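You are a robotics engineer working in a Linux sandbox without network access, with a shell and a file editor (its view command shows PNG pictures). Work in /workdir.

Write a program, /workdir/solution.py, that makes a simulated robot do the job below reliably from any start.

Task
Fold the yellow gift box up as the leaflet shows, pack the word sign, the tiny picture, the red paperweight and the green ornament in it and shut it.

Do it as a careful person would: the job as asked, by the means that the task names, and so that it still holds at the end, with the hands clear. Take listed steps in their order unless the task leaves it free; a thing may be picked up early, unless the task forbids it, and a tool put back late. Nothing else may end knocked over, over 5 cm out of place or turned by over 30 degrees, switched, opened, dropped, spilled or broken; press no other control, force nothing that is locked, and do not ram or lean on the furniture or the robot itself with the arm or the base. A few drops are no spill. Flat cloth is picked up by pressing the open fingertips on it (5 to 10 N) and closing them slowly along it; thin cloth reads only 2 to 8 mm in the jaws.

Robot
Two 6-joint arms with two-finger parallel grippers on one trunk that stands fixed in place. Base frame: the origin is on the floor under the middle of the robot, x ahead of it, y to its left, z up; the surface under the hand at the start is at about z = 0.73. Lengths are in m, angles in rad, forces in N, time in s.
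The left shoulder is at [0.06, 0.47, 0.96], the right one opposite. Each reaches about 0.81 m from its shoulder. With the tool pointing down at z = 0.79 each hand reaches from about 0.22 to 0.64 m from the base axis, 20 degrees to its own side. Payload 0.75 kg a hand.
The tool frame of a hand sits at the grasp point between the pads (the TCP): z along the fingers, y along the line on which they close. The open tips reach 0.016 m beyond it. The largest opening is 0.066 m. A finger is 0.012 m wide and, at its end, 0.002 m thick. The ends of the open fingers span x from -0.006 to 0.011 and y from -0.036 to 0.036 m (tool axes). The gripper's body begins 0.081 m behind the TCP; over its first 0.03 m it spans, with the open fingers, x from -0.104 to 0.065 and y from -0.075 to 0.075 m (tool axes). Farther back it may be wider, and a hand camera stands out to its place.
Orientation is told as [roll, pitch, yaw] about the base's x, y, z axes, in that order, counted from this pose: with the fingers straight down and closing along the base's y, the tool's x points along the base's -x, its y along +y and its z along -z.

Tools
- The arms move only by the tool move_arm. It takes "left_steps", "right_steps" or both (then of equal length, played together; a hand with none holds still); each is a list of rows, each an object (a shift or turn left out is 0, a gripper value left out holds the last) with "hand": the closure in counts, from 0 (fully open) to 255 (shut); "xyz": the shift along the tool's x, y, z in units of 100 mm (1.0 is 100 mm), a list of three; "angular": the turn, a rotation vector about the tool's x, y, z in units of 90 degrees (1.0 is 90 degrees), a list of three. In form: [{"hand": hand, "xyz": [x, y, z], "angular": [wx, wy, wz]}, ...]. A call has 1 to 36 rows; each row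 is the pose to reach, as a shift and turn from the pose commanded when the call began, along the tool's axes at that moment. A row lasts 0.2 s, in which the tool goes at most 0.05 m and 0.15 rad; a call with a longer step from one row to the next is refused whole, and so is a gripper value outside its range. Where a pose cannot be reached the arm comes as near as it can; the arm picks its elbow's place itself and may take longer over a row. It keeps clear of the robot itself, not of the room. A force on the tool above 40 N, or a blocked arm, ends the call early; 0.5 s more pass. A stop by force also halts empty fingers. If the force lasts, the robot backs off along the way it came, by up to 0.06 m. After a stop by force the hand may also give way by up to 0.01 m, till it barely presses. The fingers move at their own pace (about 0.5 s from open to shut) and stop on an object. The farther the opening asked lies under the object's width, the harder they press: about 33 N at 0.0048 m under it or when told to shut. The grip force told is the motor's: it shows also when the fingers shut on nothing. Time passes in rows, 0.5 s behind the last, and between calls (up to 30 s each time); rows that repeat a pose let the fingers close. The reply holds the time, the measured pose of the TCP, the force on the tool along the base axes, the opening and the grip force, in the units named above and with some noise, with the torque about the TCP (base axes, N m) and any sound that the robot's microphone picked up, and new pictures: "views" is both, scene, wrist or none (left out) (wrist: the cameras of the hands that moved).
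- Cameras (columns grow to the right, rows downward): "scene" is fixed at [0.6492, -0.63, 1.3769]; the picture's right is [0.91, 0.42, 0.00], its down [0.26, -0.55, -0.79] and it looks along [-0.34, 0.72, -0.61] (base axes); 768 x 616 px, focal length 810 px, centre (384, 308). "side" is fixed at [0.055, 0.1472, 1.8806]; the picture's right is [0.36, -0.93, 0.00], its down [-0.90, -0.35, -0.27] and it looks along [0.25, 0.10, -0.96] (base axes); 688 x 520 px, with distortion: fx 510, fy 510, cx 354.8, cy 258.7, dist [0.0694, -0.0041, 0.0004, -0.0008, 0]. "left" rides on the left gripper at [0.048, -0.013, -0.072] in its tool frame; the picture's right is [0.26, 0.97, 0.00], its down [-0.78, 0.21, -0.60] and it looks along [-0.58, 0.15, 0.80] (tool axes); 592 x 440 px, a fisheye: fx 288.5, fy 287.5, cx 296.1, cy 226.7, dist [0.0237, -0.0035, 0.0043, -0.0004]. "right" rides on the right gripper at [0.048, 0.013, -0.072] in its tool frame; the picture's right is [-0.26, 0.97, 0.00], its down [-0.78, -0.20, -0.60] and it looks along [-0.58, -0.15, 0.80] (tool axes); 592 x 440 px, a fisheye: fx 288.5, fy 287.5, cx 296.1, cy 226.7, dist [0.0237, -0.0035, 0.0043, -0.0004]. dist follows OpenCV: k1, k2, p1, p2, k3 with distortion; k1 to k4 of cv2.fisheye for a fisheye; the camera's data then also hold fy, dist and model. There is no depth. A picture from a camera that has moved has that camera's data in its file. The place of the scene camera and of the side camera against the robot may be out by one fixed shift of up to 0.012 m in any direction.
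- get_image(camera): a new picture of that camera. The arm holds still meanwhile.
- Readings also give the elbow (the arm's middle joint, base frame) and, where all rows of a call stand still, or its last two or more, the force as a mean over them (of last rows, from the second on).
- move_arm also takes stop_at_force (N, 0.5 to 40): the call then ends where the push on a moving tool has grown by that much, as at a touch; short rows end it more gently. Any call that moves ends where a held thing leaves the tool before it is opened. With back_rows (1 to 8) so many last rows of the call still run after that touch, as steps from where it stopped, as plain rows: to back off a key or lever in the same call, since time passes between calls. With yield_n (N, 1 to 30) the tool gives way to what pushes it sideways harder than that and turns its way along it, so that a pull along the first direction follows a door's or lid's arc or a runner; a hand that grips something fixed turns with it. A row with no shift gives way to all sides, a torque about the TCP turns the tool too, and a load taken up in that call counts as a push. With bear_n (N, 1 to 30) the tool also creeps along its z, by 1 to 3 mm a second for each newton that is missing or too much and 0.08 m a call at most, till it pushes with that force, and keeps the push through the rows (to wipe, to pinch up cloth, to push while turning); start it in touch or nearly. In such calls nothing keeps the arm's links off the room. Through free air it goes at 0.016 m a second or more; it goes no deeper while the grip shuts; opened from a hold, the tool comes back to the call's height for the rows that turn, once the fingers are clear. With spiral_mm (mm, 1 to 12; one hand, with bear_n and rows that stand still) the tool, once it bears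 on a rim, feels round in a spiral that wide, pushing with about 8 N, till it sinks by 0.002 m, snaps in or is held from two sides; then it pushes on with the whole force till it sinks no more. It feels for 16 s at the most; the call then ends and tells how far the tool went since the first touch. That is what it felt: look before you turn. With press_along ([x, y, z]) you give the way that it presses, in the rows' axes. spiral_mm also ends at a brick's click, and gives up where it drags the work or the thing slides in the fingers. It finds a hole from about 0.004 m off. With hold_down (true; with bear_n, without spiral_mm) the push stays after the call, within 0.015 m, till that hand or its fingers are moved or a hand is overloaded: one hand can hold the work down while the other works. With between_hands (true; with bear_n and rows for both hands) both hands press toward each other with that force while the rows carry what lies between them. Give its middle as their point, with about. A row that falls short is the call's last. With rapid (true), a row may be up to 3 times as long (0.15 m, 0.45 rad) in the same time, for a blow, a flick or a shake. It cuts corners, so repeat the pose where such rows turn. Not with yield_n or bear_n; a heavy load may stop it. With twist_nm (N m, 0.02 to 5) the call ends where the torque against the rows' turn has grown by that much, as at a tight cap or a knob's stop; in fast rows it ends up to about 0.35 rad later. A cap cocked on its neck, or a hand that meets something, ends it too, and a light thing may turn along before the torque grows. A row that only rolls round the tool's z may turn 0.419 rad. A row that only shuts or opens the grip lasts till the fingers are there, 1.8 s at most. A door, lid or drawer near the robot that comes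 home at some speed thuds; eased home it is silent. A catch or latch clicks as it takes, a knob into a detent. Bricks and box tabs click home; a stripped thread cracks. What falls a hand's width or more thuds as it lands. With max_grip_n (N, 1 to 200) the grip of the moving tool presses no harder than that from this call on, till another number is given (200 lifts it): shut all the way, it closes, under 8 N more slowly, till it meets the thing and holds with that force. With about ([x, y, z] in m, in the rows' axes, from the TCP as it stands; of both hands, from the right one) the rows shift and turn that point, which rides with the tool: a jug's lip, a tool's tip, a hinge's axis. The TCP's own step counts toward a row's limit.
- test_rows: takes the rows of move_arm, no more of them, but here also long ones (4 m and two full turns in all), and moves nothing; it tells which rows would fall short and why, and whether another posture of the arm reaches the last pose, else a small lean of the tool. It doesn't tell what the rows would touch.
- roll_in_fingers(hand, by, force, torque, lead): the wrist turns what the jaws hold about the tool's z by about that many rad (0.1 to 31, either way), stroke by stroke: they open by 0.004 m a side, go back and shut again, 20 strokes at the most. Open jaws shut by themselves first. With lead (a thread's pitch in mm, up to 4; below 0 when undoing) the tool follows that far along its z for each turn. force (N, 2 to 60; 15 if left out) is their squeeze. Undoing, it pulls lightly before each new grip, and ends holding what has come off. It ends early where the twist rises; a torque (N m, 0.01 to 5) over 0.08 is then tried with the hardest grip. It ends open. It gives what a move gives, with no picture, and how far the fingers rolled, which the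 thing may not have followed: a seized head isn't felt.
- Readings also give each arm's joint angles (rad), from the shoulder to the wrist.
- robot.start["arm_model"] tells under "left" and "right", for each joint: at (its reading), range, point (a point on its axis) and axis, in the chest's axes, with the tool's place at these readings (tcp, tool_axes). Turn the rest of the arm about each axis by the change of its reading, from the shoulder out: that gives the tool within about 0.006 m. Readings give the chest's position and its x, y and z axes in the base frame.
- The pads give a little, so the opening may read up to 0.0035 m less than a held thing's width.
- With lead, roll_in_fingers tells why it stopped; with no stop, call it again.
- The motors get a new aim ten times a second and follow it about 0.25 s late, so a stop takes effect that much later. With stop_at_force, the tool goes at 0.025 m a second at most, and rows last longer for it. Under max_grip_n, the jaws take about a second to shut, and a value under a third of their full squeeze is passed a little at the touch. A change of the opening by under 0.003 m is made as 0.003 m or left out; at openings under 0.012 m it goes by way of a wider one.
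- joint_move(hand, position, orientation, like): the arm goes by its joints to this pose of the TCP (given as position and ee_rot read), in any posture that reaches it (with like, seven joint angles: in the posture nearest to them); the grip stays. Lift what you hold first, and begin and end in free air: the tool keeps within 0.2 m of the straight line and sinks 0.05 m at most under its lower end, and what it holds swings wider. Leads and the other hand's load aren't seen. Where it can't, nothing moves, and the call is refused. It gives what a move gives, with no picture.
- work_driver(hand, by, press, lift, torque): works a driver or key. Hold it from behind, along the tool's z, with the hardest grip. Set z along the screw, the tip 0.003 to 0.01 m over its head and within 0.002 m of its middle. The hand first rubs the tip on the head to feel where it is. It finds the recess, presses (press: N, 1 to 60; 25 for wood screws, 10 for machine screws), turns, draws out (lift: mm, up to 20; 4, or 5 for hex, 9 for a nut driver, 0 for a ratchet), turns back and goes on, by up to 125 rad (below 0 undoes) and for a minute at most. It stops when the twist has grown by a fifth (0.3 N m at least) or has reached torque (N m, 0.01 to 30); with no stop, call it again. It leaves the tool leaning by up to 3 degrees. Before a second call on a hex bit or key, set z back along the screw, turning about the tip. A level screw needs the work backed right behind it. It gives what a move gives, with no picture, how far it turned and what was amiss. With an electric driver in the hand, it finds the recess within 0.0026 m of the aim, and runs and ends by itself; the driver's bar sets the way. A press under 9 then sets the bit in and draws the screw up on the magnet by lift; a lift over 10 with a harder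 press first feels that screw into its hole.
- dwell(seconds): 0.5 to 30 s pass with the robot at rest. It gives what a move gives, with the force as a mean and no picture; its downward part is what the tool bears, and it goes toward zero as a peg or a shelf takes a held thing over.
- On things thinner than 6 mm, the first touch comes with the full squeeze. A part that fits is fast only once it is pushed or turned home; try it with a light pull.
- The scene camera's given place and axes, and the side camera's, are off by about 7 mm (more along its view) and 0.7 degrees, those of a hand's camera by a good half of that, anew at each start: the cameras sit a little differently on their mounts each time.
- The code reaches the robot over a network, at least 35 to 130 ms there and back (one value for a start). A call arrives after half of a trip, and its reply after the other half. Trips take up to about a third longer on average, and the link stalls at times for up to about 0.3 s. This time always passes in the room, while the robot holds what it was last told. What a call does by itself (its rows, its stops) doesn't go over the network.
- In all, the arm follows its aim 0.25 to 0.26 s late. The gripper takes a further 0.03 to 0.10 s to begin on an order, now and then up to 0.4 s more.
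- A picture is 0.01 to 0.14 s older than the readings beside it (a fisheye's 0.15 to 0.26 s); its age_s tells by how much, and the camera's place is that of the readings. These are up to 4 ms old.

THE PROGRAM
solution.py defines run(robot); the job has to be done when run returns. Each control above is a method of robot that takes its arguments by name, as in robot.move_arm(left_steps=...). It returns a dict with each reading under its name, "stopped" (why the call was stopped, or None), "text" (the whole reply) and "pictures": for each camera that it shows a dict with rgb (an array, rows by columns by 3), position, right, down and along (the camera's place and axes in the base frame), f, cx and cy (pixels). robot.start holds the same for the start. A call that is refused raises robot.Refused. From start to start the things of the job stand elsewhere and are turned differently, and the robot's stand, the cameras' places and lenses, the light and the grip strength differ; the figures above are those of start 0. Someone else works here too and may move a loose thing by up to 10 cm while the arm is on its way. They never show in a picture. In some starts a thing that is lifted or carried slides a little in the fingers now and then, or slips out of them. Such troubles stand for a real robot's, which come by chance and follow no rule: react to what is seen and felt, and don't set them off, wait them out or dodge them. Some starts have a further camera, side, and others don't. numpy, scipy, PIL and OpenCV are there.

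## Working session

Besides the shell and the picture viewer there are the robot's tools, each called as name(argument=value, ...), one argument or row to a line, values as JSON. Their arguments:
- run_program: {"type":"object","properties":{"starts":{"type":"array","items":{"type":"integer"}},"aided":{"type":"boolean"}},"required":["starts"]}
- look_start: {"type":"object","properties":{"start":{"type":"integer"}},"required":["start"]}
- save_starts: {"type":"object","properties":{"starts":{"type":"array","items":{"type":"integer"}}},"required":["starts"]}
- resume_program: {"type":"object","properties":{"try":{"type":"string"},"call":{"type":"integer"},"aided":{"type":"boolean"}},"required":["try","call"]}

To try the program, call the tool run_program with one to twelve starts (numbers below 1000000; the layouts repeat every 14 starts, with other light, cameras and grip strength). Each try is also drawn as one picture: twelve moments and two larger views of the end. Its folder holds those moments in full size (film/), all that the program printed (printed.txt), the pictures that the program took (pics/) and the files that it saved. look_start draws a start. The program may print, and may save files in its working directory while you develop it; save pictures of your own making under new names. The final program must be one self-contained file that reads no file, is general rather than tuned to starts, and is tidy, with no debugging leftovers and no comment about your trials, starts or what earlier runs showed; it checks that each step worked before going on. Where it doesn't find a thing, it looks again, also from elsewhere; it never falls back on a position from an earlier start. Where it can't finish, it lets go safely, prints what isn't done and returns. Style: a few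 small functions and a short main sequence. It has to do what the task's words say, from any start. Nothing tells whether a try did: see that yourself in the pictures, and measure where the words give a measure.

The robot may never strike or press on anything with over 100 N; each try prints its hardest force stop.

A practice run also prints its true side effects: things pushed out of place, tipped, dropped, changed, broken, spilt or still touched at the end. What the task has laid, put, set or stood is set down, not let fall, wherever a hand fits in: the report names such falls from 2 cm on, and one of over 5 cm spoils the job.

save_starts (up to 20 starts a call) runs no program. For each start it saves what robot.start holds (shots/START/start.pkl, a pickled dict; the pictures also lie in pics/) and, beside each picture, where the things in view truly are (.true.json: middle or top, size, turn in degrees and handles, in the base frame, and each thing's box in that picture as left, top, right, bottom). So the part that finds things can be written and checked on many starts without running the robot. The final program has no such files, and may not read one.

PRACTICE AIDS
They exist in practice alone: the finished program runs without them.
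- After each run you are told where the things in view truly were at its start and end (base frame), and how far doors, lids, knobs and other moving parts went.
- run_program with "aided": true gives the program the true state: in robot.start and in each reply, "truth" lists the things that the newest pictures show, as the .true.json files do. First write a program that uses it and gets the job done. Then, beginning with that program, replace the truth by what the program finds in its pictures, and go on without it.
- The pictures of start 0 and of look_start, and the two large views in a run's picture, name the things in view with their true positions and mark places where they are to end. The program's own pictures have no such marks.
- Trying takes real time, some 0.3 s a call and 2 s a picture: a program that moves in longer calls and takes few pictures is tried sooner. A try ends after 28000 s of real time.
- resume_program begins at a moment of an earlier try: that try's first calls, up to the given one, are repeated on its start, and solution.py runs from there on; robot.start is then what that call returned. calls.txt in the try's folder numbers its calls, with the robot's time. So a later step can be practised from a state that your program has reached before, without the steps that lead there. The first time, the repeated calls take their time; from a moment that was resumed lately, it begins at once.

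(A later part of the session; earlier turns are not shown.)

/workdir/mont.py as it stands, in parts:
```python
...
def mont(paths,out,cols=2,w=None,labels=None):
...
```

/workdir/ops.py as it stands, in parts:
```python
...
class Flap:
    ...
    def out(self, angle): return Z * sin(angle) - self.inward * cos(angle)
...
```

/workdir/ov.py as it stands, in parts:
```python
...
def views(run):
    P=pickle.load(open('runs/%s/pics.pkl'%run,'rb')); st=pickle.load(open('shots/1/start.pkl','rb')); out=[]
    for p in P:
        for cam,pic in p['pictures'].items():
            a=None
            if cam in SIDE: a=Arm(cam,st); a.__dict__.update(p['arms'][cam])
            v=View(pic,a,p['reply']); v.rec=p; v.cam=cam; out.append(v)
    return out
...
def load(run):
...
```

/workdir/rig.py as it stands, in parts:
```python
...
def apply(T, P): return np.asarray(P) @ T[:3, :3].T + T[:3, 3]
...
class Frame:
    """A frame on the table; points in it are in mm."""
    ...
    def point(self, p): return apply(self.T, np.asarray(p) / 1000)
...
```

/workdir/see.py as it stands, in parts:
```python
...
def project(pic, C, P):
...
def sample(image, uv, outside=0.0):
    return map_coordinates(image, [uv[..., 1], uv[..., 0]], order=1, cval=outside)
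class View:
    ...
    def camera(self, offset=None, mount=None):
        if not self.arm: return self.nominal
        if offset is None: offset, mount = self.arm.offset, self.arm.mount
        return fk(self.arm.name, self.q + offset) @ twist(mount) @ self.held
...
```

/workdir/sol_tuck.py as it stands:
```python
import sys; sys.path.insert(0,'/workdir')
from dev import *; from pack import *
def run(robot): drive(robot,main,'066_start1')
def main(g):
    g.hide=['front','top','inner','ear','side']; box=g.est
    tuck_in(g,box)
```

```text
truly, at the start (base frame, m): yellow gift box middle [0.392, 0.174, 0.731], turned -21.0 degrees; word sign middle [0.552, -0.026, 0.75], turned -42.0 degrees; yellow gift box inside top [0.393, 0.176, 0.733], turned -21.0 degrees; tiny picture middle [0.616, -0.106, 0.748], turned -56.0 degrees; red paperweight middle [0.474, -0.089, 0.751], turned -34.0 degrees; green ornament middle [0.537, -0.16, 0.75], turned -68.0 degrees; yellow gift box left front ear middle [0.262, 0.126, 0.731], turned to 0.0 degrees (shut 90.0, open 0.0); yellow gift box front wall middle [0.36, 0.09, 0.731], turned to -0.0 degrees (shut 90.0, open 0.0); yellow gift box left side middle [0.294, 0.212, 0.731], turned to 0.0 degrees (shut 90.0, open 0.0); yellow gift box wall top middle [0.352, 0.069, 0.731], turned to -0.0 degrees (shut 90.0, open 0.0); yellow gift box inner wall middle [0.344, 0.048, 0.731], turned to 0.0 degrees (shut 90.0, open 0.0); yellow gift box left back ear middle [0.326, 0.295, 0.731], turned to 0.0 degrees (shut 90.0, open 0.0); yellow gift box back wall middle [0.424, 0.259, 0.731], turned to -0.0 degrees (shut 90.0, open 0.0); yellow gift box right front ear middle [0.458, 0.052, 0.731], turned to 0.0 degrees (shut 90.0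, open 0.0); yellow gift box right side middle [0.491, 0.137, 0.731], turned to 0.0 degrees (shut 90.0, open 0.0); gift board middle [0.541, -0.089, 0.734], turned -48.0 degrees
truly, at the end (base frame, m): yellow gift box middle [0.392, 0.174, 0.731], turned -21.0 degrees; word sign middle [0.552, -0.026, 0.75], turned -42.0 degrees; yellow gift box inside top [0.393, 0.176, 0.733], turned -21.0 degrees; tiny picture middle [0.616, -0.106, 0.748], turned -56.0 degrees; red paperweight middle [0.474, -0.089, 0.751], turned -34.0 degrees; green ornament middle [0.537, -0.16, 0.75], turned -68.0 degrees; gift board middle [0.541, -0.089, 0.734], turned -48.0 degrees; yellow gift box right front ear middle [0.458, 0.052, 0.731], turned to 0.0 degrees (shut 90.0, open 0.0); yellow gift box left back ear middle [0.326, 0.295, 0.731], turned to 0.0 degrees (shut 90.0, open 0.0); yellow gift box left side middle [0.294, 0.212, 0.731], turned to 0.0 degrees (shut 90.0, open 0.0); yellow gift box left lid wing middle [0.366, 0.375, 0.731], turned to 0.0 degrees (shut 90.0, open 0.0); yellow gift box inner wall middle [0.344, 0.048, 0.731], turned to 0.0 degrees (shut 90.0, open 0.0); yellow gift box back wall middle [0.424, 0.259, 0.731], turned to -0.0 degrees (shut 90.0, open 0.0); yellow gift box wall top middle [0.352, 0.069, 0.731], turned to -0.0 degrees (shut 90.0, open 0.0); yellow gift box right side middle [0.491, 0.137, 0.731], turned to 0.0 degrees (shut 90.0, open 0.0); yellow gift box left front ear middle [0.262, 0.126, 0.731], turned to 0.0 degrees (shut 90.0, open 0.0)
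truly, parts that move: yellow gift box left front ear turns from 90 (shut) to 0 (open) degrees: 0 at the start, 0 to 0 on the way, 0 at the end; yellow gift box front wall turns from 90 (shut) to 0 (open) degrees: -0 at the start, -0 to -0 on the way, -0 at the end; yellow gift box left side turns from 90 (shut) to 0 (open) degrees: 0 at the start, 0 to 0 on the way, 0 at the end; yellow gift box wall top turns from 90 (shut) to 0 (open) degrees: -0 at the start, -0 to -0 on the way, -0 at the end; yellow gift box inner wall turns from 90 (shut) to 0 (open) degrees: 0 at the start, 0 to 0 on the way, 0 at the end; yellow gift box left back ear turns from 90 (shut) to 0 (open) degrees: 0 at the start, 0 to 0 on the way, 0 at the end; yellow gift box back wall turns from 90 (shut) to 0 (open) degrees: -0 at the start, -0 to -0 on the way, -0 at the end; yellow gift box right front ear turns from 90 (shut) to 0 (open) degrees: 0 at the start, 0 to 0 on the way, 0 at the end
== surveyed at 76.1 s
err [ 8.5 -0.4] -0.3 0.96 cpu 10

start 10: the program ran to its end; ended at 78 s after 27 calls; force stops 0; side effects: none; picture: runs/068_start10/film.png
truly, at the start (base frame, m): yellow gift box middle [0.384, 0.079, 0.731], turned -34.0 degrees; word sign middle [0.606, -0.049, 0.75], turned -56.0 degrees; yellow gift box inside top [0.385, 0.08, 0.733], turned -34.0 degrees; tiny picture middle [0.65, -0.141, 0.748], turned -70.0 degrees; red paperweight middle [0.516, -0.092, 0.751], turned -48.0 degrees; green ornament middle [0.561, -0.176, 0.75], turned -82.0 degrees; yellow gift box left back ear middle [0.346, 0.211, 0.731], turned to 0.0 degrees (shut 90.0, open 0.0); yellow gift box back wall middle [0.434, 0.154, 0.731], turned to -0.0 degrees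 (shut 90.0, open 0.0); yellow gift box left side middle [0.296, 0.137, 0.731], turned to 0.0 degrees (shut 90.0, open 0.0); yellow gift box left lid wing middle [0.403, 0.28, 0.731], turned to 0.0 degrees (shut 90.0, open 0.0); yellow gift box lid middle [0.481, 0.225, 0.731], turned to 0.0 degrees (shut 90.0, open 0.0); yellow gift box right back ear middle [0.52, 0.095, 0.731], turned to 0.0 degrees (shut 90.0, open 0.0); yellow gift box left front ear middle [0.246, 0.061, 0.731], turned to 0.0 degrees (shut 90.0, open 0.0); yellow gift box front wall middle [0.334, 0.004, 0.731], turned to -0.0 degrees (shut 90.0, open 0.0); yellow gift box right side middle [0.471, 0.02, 0.731], turned to 0.0 degrees (shut 90.0, open 0.0); yellow gift box right lid wing middle [0.562, 0.174, 0.731], turned to 0.0 degrees (shut 90.0, open 0.0)
truly, at the end (base frame, m): yellow gift box middle [0.384, 0.079, 0.731], turned -34.0 degrees; word sign middle [0.606, -0.049, 0.75], turned -56.0 degrees; yellow gift box inside top [0.385, 0.08, 0.733], turned -34.0 degrees; tiny picture middle [0.65, -0.141, 0.748], turned -70.0 degrees; red paperweight middle [0.516, -0.092, 0.751], turned -48.0 degrees; green ornament middle [0.561, -0.176, 0.75], turned -82.0 degrees; yellow gift box left back ear middle [0.346, 0.211, 0.731], turned to 0.0 degrees (shut 90.0, open 0.0); yellow gift box left lid wing middle [0.403, 0.28, 0.731], turned to 0.0 degrees (shut 90.0, open 0.0); yellow gift box left side middle [0.296, 0.137, 0.731], turned to 0.0 degrees (shut 90.0, open 0.0); yellow gift box lid middle [0.481, 0.225, 0.731], turned to 0.0 degrees (shut 90.0, open 0.0); yellow gift box back wall middle [0.434, 0.154, 0.731], turned to -0.0 degrees (shut 90.0, open 0.0); yellow gift box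 lid flap middle [0.525, 0.292, 0.731], turned to 0.0 degrees (shut 90.0, open 0.0); yellow gift box left front ear middle [0.246, 0.061, 0.731], turned to 0.0 degrees (shut 90.0, open 0.0); box leaflet middle [0.443, 0.595, 0.863], turned -30.0 degrees; yellow gift box inner wall middle [0.308, -0.034, 0.731], turned to 0.0 degrees (shut 90.0, open 0.0); yellow gift box right front ear middle [0.42, -0.055, 0.731], turned to 0.0 degrees (shut 90.0, open 0.0)
truly, parts that move: yellow gift box left back ear turns from 90 (shut) to 0 (open) degrees: 0 at the start, 0 to 0 on the way, 0 at the end; yellow gift box back wall turns from 90 (shut) to 0 (open) degrees: -0 at the start, -0 to -0 on the way, -0 at the end; yellow gift box left side turns from 90 (shut) to 0 (open) degrees: 0 at the start, 0 to 0 on the way, 0 at the end; yellow gift box left lid wing turns from 90 (shut) to 0 (open) degrees: 0 at the start, 0 to 0 on the way, 0 at the end; yellow gift box lid turns from 90 (shut) to 0 (open) degrees: 0 at the start, 0 to 0 on the way, 0 at the end; yellow gift box right back ear turns from 90 (shut) to 0 (open) degrees: 0 at the start, 0 to 0 on the way, 0 at the end; yellow gift box left front ear turns from 90 (shut) to 0 (open) degrees: 0 at the start, 0 to 0 on the way, 0 at the end; yellow gift box front wall turns from 90 (shut) to 0 (open) degrees: -0 at the start, -0 to -0 on the way, -0 at the end
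== surveyed at 77.7 s
err [2.5 0.7] 0.3 0.96 cpu 11
FAILED KeyError('gift board') [('drive', 57), ('main', 10)]

start 11: the program ran to its end; ended at 88 s after 36 calls; force stops 0; side effects: none; picture: runs/068_start11/film.png
truly, at the start (base frame, m): yellow gift box middle [0.377, 0.061, 0.731], turned -60.0 degrees; word sign middle [0.537, -0.069, 0.75], turned -48.0 degrees; yellow gift box inside top [0.378, 0.062, 0.733], turned -60.0 degrees; tiny picture middle [0.592, -0.154, 0.748], turned -62.0 degrees; red paperweight middle [0.453, -0.123, 0.751], turned -40.0 degrees; green ornament middle [0.508, -0.2, 0.75], turned -74.0 degrees; yellow gift box left front ear middle [0.245, 0.105, 0.731], turned to 0.0 degrees (shut 90.0, open 0.0); yellow gift box right front ear middle [0.351, -0.076, 0.731], turned to 0.0 degrees (shut 90.0, open 0.0); yellow gift box front wall middle [0.299, 0.015, 0.731], turned to -0.0 degrees (shut 90.0, open 0.0); yellow gift box wall top middle [0.279, 0.004, 0.731], turned to -0.0 degrees (shut 90.0, open 0.0); yellow gift box left side middle [0.323, 0.152, 0.731], turned to 0.0 degrees (shut 90.0, open 0.0); yellow gift box inner wall middle [0.26, -0.008, 0.731], turned to 0.0 degrees (shut 90.0, open 0.0); gift board middle [0.52, -0.13, 0.734], turned -54.0 degrees; yellow gift box right side middle [0.43, -0.03, 0.731], turned to 0.0 degrees (shut 90.0, open 0.0); yellow gift box left back ear middle [0.401, 0.197, 0.731], turned to 0.0 degrees (shut 90.0, open 0.0); yellow gift box back wall middle [0.454, 0.107, 0.731], turned to -0.0 degrees (shut 90.0, open 0.0)
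truly, at the end (base frame, m): yellow gift box middle [0.377, 0.061, 0.731], turned -60.0 degrees; word sign middle [0.537, -0.069, 0.75], turned -48.0 degrees; yellow gift box inside top [0.378, 0.062, 0.733], turned -60.0 degrees; tiny picture middle [0.592, -0.154, 0.748], turned -62.0 degrees; red paperweight middle [0.453, -0.123, 0.751], turned -40.0 degrees; green ornament middle [0.508, -0.2, 0.75], turned -74.0 degrees; gift board middle [0.52, -0.13, 0.734], turned -54.0 degrees; yellow gift box right side middle [0.43, -0.03, 0.731], turned to 0.0 degrees (shut 90.0, open 0.0); yellow gift box right back ear middle [0.507, 0.016, 0.731], turned to 0.0 degrees (shut 90.0, open 0.0); yellow gift box right front ear middle [0.351, -0.076, 0.731], turned to 0.0 degrees (shut 90.0, open 0.0); yellow gift box right lid wing middle [0.578, 0.068, 0.731], turned to 0.0 degrees (shut 90.0, open 0.0); yellow gift box left back ear middle [0.401, 0.197, 0.731], turned to 0.0 degrees (shut 90.0, open 0.0); yellow gift box left side middle [0.323, 0.152, 0.731], turned to 0.0 degrees (shut 90.0, open 0.0); yellow gift box back wall middle [0.454, 0.107, 0.731], turned to -0.0 degrees (shut 90.0, open 0.0); yellow gift box front wall middle [0.299, 0.015, 0.731], turned to -0.0 degrees (shut 90.0, open 0.0); yellow gift box left lid wing middle [0.482, 0.233, 0.731], turned to 0.0 degrees (shut 90.0, open 0.0)
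truly, parts that move: yellow gift box left front ear turns from 90 (shut) to 0 (open) degrees: 0 at the start, 0 to 0 on the way, 0 at the end; yellow gift box right front ear turns from 90 (shut) to 0 (open) degrees: 0 at the start, 0 to 0 on the way, 0 at the end; yellow gift box front wall turns from 90 (shut) to 0 (open) degrees: -0 at the start, -0 to -0 on the way, -0 at the end; yellow gift box wall top turns from 90 (shut) to 0 (open) degrees: -0 at the start, -0 to -0 on the way, -0 at the end; yellow gift box left side turns from 90 (shut) to 0 (open) degrees: 0 at the start, 0 to 0 on the way, 0 at the end; yellow gift box inner wall turns from 90 (shut) to 0 (open) degrees: 0 at the start, 0 to 0 on the way, 0 at the end; yellow gift box right side turns from 90 (shut) to 0 (open) degrees: 0 at the start, 0 to 0 on the way, 0 at the end; yellow gift box left back ear turns from 90 (shut) to 0 (open) degrees: 0 at the start, 0 to 0 on the way, 0 at the end
== surveyed at 76.4 s
err [2.6 5.9] 0.6 0.97 cpu 11

start 13: the program ran to its end; ended at 77 s after 27 calls; force stops 0; side effects: none; picture: runs/068_start13/film.png
truly, at the start (base frame, m): yellow gift box middle [0.362, 0.204, 0.731], turned -74.0 degrees; word sign middle [0.504, -0.056, 0.75], turned -33.0 degrees; yellow gift box inside top [0.364, 0.204, 0.733], turned -74.0 degrees; tiny picture middle [0.58, -0.123, 0.748], turned -47.0 degrees; red paperweight middle [0.437, -0.131, 0.751], turned -25.0 degrees; green ornament middle [0.511, -0.19, 0.75], turned -59.0 degrees; yellow gift box right side middle [0.391, 0.103, 0.731], turned to 0.0 degrees (shut 90.0, open 0.0); yellow gift box back wall middle [0.449, 0.229, 0.731], turned to -0.0 degrees (shut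 90.0, open 0.0); yellow gift box right back ear middle [0.477, 0.128, 0.731], turned to 0.0 degrees (shut 90.0, open 0.0); yellow gift box front wall middle [0.276, 0.179, 0.731], turned to -0.0 degrees (shut 90.0, open 0.0); yellow gift box right front ear middle [0.303, 0.078, 0.731], turned to 0.0 degrees (shut 90.0, open 0.0); yellow gift box wall top middle [0.254, 0.173, 0.731], turned to -0.0 degrees (shut 90.0, open 0.0); yellow gift box inner wall middle [0.232, 0.167, 0.731], turned to 0.0 degrees (shut 90.0, open 0.0); yellow gift box left side middle [0.334, 0.305, 0.731], turned to 0.0 degrees (shut 90.0, open 0.0); yellow gift box lid middle [0.531, 0.252, 0.731], turned to 0.0 degrees (shut 90.0, open 0.0); yellow gift box right lid wing middle [0.56, 0.161, 0.731], turned to 0.0 degrees (shut 90.0, open 0.0)
truly, at the end (base frame, m): yellow gift box middle [0.362, 0.204, 0.731], turned -74.0 degrees; word sign middle [0.504, -0.056, 0.75], turned -33.0 degrees; yellow gift box inside top [0.364, 0.204, 0.733], turned -74.0 degrees; tiny picture middle [0.58, -0.123, 0.748], turned -47.0 degrees; red paperweight middle [0.437, -0.131, 0.751], turned -25.0 degrees; green ornament middle [0.511, -0.19, 0.75], turned -59.0 degrees; yellow gift box left side middle [0.334, 0.305, 0.731], turned to 0.0 degrees (shut 90.0, open 0.0); yellow gift box left front ear middle [0.246, 0.28, 0.731], turned to 0.0 degrees (shut 90.0, open 0.0); yellow gift box front wall middle [0.276, 0.179, 0.731], turned to -0.0 degrees (shut 90.0, open 0.0); yellow gift box wall top middle [0.254, 0.173, 0.731], turned to -0.0 degrees (shut 90.0, open 0.0); yellow gift box left back ear middle [0.42, 0.329, 0.731], turned to 0.0 degrees (shut 90.0, open 0.0); yellow gift box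 inner wall middle [0.232, 0.167, 0.731], turned to 0.0 degrees (shut 90.0, open 0.0); yellow gift box back wall middle [0.449, 0.229, 0.731], turned to -0.0 degrees (shut 90.0, open 0.0); yellow gift box right side middle [0.391, 0.103, 0.731], turned to 0.0 degrees (shut 90.0, open 0.0); yellow gift box right front ear middle [0.303, 0.078, 0.731], turned to 0.0 degrees (shut 90.0, open 0.0); yellow gift box left lid wing middle [0.507, 0.345, 0.731], turned to 0.0 degrees (shut 90.0, open 0.0)
truly, parts that move: yellow gift box right side turns from 90 (shut) to 0 (open) degrees: 0 at the start, 0 to 0 on the way, 0 at the end; yellow gift box back wall turns from 90 (shut) to 0 (open) degrees: -0 at the start, -0 to -0 on the way, -0 at the end; yellow gift box right back ear turns from 90 (shut) to 0 (open) degrees: 0 at the start, 0 to 0 on the way, 0 at the end; yellow gift box front wall turns from 90 (shut) to 0 (open) degrees: -0 at the start, -0 to -0 on the way, -0 at the end; yellow gift box right front ear turns from 90 (shut) to 0 (open) degrees: 0 at the start, 0 to 0 on the way, 0 at the end; yellow gift box wall top turns from 90 (shut) to 0 (open) degrees: -0 at the start, -0 to -0 on the way, -0 at the end; yellow gift box inner wall turns from 90 (shut) to 0 (open) degrees: 0 at the start, 0 to 0 on the way, 0 at the end; yellow gift box left side turns from 90 (shut) to 0 (open) degrees: 0 at the start, 0 to 0 on the way, 0 at the end
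== surveyed at 77.1 s
err [ 3.1 -0.9] -0.3 0.95 cpu 10
FAILED KeyError('gift board') [('drive', 57), ('main', 10)]
```

```bash
cd /workdir
cat > t4.py <<'E'
from ov import *
def rect(v,c,z,yaw,half=55,k=3):
    u=np.arange(-half,half,1/k); a,b=np.meshgrid(u,-u); P=Frame(c[0],c[1],yaw).point(np.stack([a,b,a*0+z],-1)); uv=project(v.pic,v.camera(),P).astype(np.float32)
    im=cv2.remap(v.pic['rgb'][:,:,::-1].copy(),uv[...,0],uv[...,1],cv2.INTER_CUBIC)
    for t in range(-50,51,10): cv2.line(im,((t+half)*k,0),((t+half)*k,8),(255,0,255)); cv2.line(im,(0,(t+half)*k),(8,(t+half)*k),(255,0,255))
    return im
ims=[]
V=[v for v in views('063_start1') if v.cam=='right']
for i,n,z in ((6,'red paperweight',33),(6,'word sign',31),(4,'tiny picture',22),(13,'green ornament',15),(17,'word sign',25),(17,'green ornament',25)):
    t=V[i].rec['truth'][n]; ims.append(rect(V[i],np.add(t['centre'][:2],(.004,.006)),z,np.radians(t['yaw']+1.5)))
for n in (3,5,7,8,9,11):
    v=[v for v in views('068_start%d'%n) if v.cam=='right'][-4]; ims.append(cv2.resize(v.pic['rgb'][20:350,130:460,::-1],(330,330)))
mont.mont(ims,'pics/m.png',6,300)
E
python3 t4.py
```

```text
(no output)
```

View /workdir/pics/m.png

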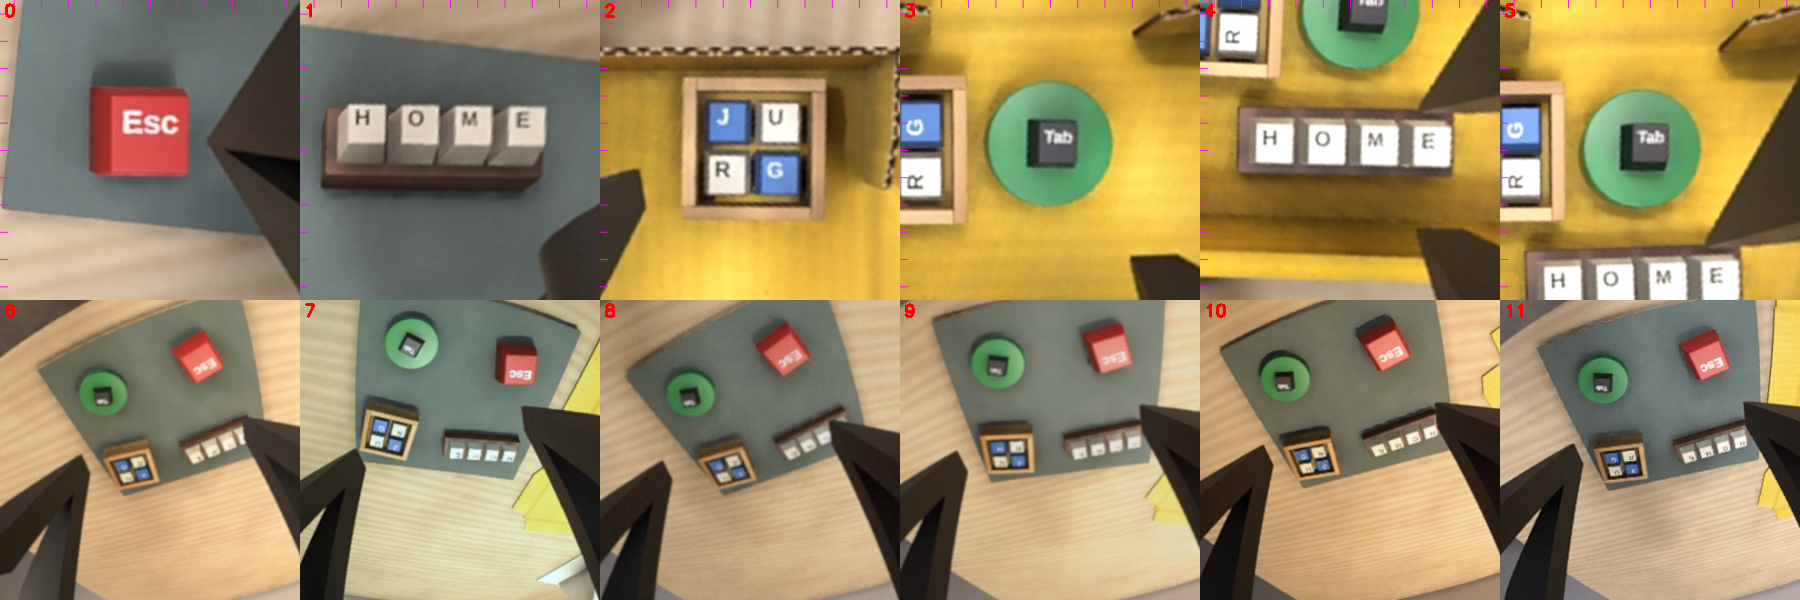

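```bash
cd /workdir && cat > item.py <<'E'
from track import *
COLOURS = dict(red=(0.9, 0.05, -0.7), green=(-0.6, -0.3, -0.4), blue=(-0.5, 0.4, -0.7), white=(0.1, -0.1, -0.1), brown=(0.35, -0.05, -1.2), black=(0.05, -0.1, -1.2), tan=(0.25, -0.35, -0.4))
def lump(colour, x, y, foot, top, low, high, corners=4):
    """A part of an item: its colour and its corners (mm), from its half sizes at the foot and at the top."""
    a = np.arange(0.5, corners) * 360 / corners; ring = np.c_[cos(a), sin(a)] / cos(180 / corners)
    return colour, np.vstack([np.c_[ring * size + (x, y), np.full(corners, z)] for size, z in ((foot, low), (top, high))])
SHAPES_ = {
    'green ornament': [lump('green', 0, 0, 23, 23, 0, 12, 24), lump('black', 0, 0, 9, 6.5, 12, 22)],
    'tiny picture': [lump('tan', 0, 0, 26, 26, 0, 19), lump('black', 0, 0, 21, 21, 18, 19)] + [lump('white' if x == y else 'blue', x, y, 8, 6.5, 10, 16) for x in (-9.5, 9.5) for y in (-9.5, 9.5)],
    'red paperweight': [lump('red', 0, 0, 18, 13.5, 0, 24)],
    'word sign': [lump('brown', 0, 0, (42, 13), (42, 13), 0, 12)] + [lump('white', x, 0, 9, 6.5, 12, 22) for x in (-28.5, -9.5, 9.5, 28.5)]}
def tones(view):
    """The picture as redness, blueness and brightness, with the table's wood as the standard."""
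    r, g, b = np.moveaxis(np.log(gaussian_filter(view.pic['rgb'].astype(np.float32), (0.6, 0.6, 0)) + 12), -1, 0); T = np.stack([r - g, b - g, g], -1)
    wood = (view.kind < 0) & (r > b) & (np.abs(r - g - 0.1) < 0.2); wood &= g >= np.percentile(np.r_[0, g[wood]], 50)
    return T - np.median(np.vstack([T[wood], (0.14, -0.2, 5.3)]), 0) + (0.14, -0.2, 0)
def match(view, name, near, floor, reach, cell, yaws):
    """The place within reach (mm) of near where the item's parts best explain the view, and how well (0 to 1)."""
    C = view.camera(); frame = Frame(near[0], near[1], 0); eye = apply(inv(frame.T), C[:3, 3]) * 1000; level = floor + 15
    half = int(64 / cell); n = half + int(reach / cell); y, x = np.mgrid[-n:n + 1, -n:n + 1] * cell
    uv = project(view.pic, C, frame.point(np.stack([x, y, np.full(x.shape, level)], -1))); T = tones(view)
    shown = (sample(view.open, uv) > 0.5).astype(np.float32); image = np.stack([sample(T[..., i], uv) for i in range(3)], -1) * shown[..., None]
    image = np.dstack([image, (image ** 2) @ (1, 1, 0.25), shown]).astype(np.float32); best = (0, frame)
    for yaw in yaws:
        colours = list(dict.fromkeys(c for c, _ in SHAPES_[name])); labels = np.zeros((2 * half + 1,) * 2, np.uint8)
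        for colour, P in SHAPES_[name]:
            P = P @ rz(yaw).T + Z * floor; Q = eye + (P - eye) * (level - eye[2]) / (P[:, 2:] - eye[2])
            cv2.fillConvexPoly(labels, cv2.convexHull(((Q[:, :2] / cell + half) * 16).round().astype(np.int32)), 2 + colours.index(colour), shift=4)
        labels[(cv2.distanceTransform(np.uint8(labels == 0), cv2.DIST_L2, 3) * cell <= 6) & (labels == 0)] = 1
        sums = np.array([cv2.filter2D(image, -1, np.float32(labels == k))[half:-half, half:-half] for k in range(1, 2 + len(colours))])
        count = sums[..., 4] + 1; means = sums[..., :3] / count[..., None]; whole = sums.sum(0); size = count.sum(0)
        flat = (whole[..., :3] ** 2) @ (1, 1, 0.25) / size
        explained = (((means ** 2) @ (1, 1, 0.25) * count).sum(0) - flat) / (whole[..., 3] - flat + 0.02 * size)
        off = (((means[1:] - np.array([COLOURS[c] for c in colours])[:, None, None]) / (0.45, 0.45, 1.2)) ** 2).sum(-1).mean(0)
        score = explained * np.exp(-off / 2) * np.minimum(1, size / np.count_nonzero(labels) / 0.8); i = np.unravel_index(score.argmax(), score.shape)
        if score[i] > best[0]: best = (score[i], Frame(*frame.point((x[half:, half:][i], y[half:, half:][i], 0))[:2], yaw)); match.means=dict(zip(colours,means[1:,i[0],i[1]].round(2).tolist()))
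    return best
def find_item(view, name, near, floor, reach):
    span = 90 if name == 'red paperweight' else 15 if name == 'green ornament' else 180
    _, place = match(view, name, near, floor, reach, 2, np.radians(np.arange(0, span, 15)))
    for cell, step in ((1, 4), (0.5, 1.5)): score, place = match(view, name, (place.x, place.y), floor, 8 * cell, cell, place.yaw + np.radians(step) * np.arange(-2, 3))
    return score, place
E
cat > t5.py <<'E'
from ov import *; from item import *; import time
M={}
for n in (3,5,7,8,9,11):
    V=[v for v in load('068_start%d'%n) if v.cam=='right'][-4:]; T=V[-1].rec['truth']; b=T['gift board']['centre']; t0=time.time()
    for name in SHAPES_:
        t=T[name]; out=[]
        for v in V:
            s,p=find_item(v,name,b,9,160); m=90 if 'sign' not in name else 180
            out.append('%.2f %4.0f %4.0f %3.0f'%(s,(p.x-t['centre'][0])*1e3,(p.y-t['centre'][1])*1e3,0 if 'orn' in name else (np.degrees(p.yaw)-t['yaw']+m/2)%m-m/2))
            if s>.3:
                for c,k in match.means.items(): M.setdefault((name[:4],c),[]).append(k)
        print(n,name[:5],' | '.join(out))
print(time.time()-t0)
for k,v in M.items(): print(k,np.mean(v,0).round(2),np.std(v,0).round(2))
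E
python3 t5.py
```

```text
3 green 0.54    6    7   0 | 0.57    6    7   0 | 0.39    5    7   0 | 0.48    5    7   0
3 tiny  0.45    7   10   0 | 0.46    7    9   0 | 0.48    5   10   2 | 0.44    4   11   2
3 red p 0.44    4    7   2 | 0.27    6    7   0 | 0.04  149   -4 -12 | 0.62    4    7  -1
3 word  0.50    4    7   2 | 0.51    4    7   2 | 0.50    3    7   2 | 0.23 -162  -66  -2
5 green 0.35   -7   -2   0 | 0.10   92  -10   0 | 0.10   81   55   0 | 0.52   -8   -2   0
5 tiny  0.37   -4   -4   0 | 0.46   -5   -6  -1 | 0.37   -5   -3  -1 | 0.37   -5   -2  -1
5 red p 0.40   -6   -1  -2 | 0.04   67 -156  24 | 0.26   -6    0   0 | 0.19   -6   -1  -2
5 word  0.43   -8   -3  -2 | 0.34   -6   -3  -2 | 0.33   -9   -5  -2 | 0.15   97 -172 -90
7 green 0.51    6    0   0 | 0.53    4    1   0 | 0.35    4   -0   0 | 0.43    5    0   0
7 tiny  0.42    9    2   1 | 0.40    7    1   1 | 0.47    6    1   1 | 0.41    6    2   1
7 red p 0.43    7    1  -1 | 0.25    6    1  -0 | 0.03  149    9 -16 | 0.47    6    1 -10
7 word  0.48    6    0   0 | 0.47    5    1   0 | 0.46    5    0  -0 | 0.49    5    0  -0
8 green 0.51    0    1   0 | 0.31   -1    0   0 | 0.11  -59  166   0 | 0.45   -1    1   0
8 tiny  0.41    3    3   2 | 0.44    2    1   0 | 0.44    1    3   0 | 0.38    1    4  -1
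8 red p 0.26   -3    2   0 | 0.04   97 -122  10 | 0.04  106   42  -8 | 0.30   -3    2   2
8 word  0.45   -1    3   1 | 0.38   -2    2   0 | 0.43   -1    3  -0 | 0.15  116 -168  70
9 green 0.46    6   -4   0 | 0.55    5   -4   0 | 0.32    4   -4   0 | 0.37    5   -5   0
9 tiny  0.35    9   -3   0 | 0.35    9   -4  -2 | 0.37    8   -4   0 | 0.32    7   -4   0
9 red p 0.26    6   -3   0 | 0.22    7   -4   0 | 0.02   90   70  -7 | 0.51    5   -3   0
9 word  0.43    5   -6  -0 | 0.36    4   -6   1 | 0.42    6   -9  -2 | 0.41    6   -7  -3
11 green 0.56    7    8   0 | 0.63    6    7   0 | 0.18    5    9   0 | 0.48    5    8   0
11 tiny  0.43   11   10  -1 | 0.47    9    7   0 | 0.48    9   10   0 | 0.42    7   10  -1
11 red p 0.41    5   10   0 | 0.09    4   10  -4 | 0.03  110   62  -6 | 0.35    4    9   0
11 word  0.50    7   11   0 | 0.46    5    9   0 | 0.47    5   12  -1 | 0.22 -153  -80   3
15.850674629211426
('gree', 'green') [-0.44 -0.37 -0.39] [0.07 0.04 0.22]
('gree', 'black') [-0.1  -0.13 -0.88] [0.03 0.02 0.25]
('tiny', 'tan') [ 0.22 -0.33 -0.44] [0.02 0.03 0.11]
('tiny', 'black') [ 0.22 -0.31 -0.81] [0.02 0.04 0.13]
('tiny', 'white') [ 0.06 -0.08 -0.18] [0.02 0.03 0.06]
('tiny', 'blue') [-0.18  0.26 -0.59] [0.06 0.04 0.1 ]
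('red ', 'red') [ 0.77 -0.09 -0.98] [0.09 0.02 0.33]
('word', 'brown') [ 0.21 -0.15 -0.97] [0.03 0.02 0.15]
('word', 'white') [ 0.05 -0.07 -0.11] [0.02 0.02 0.13]
```

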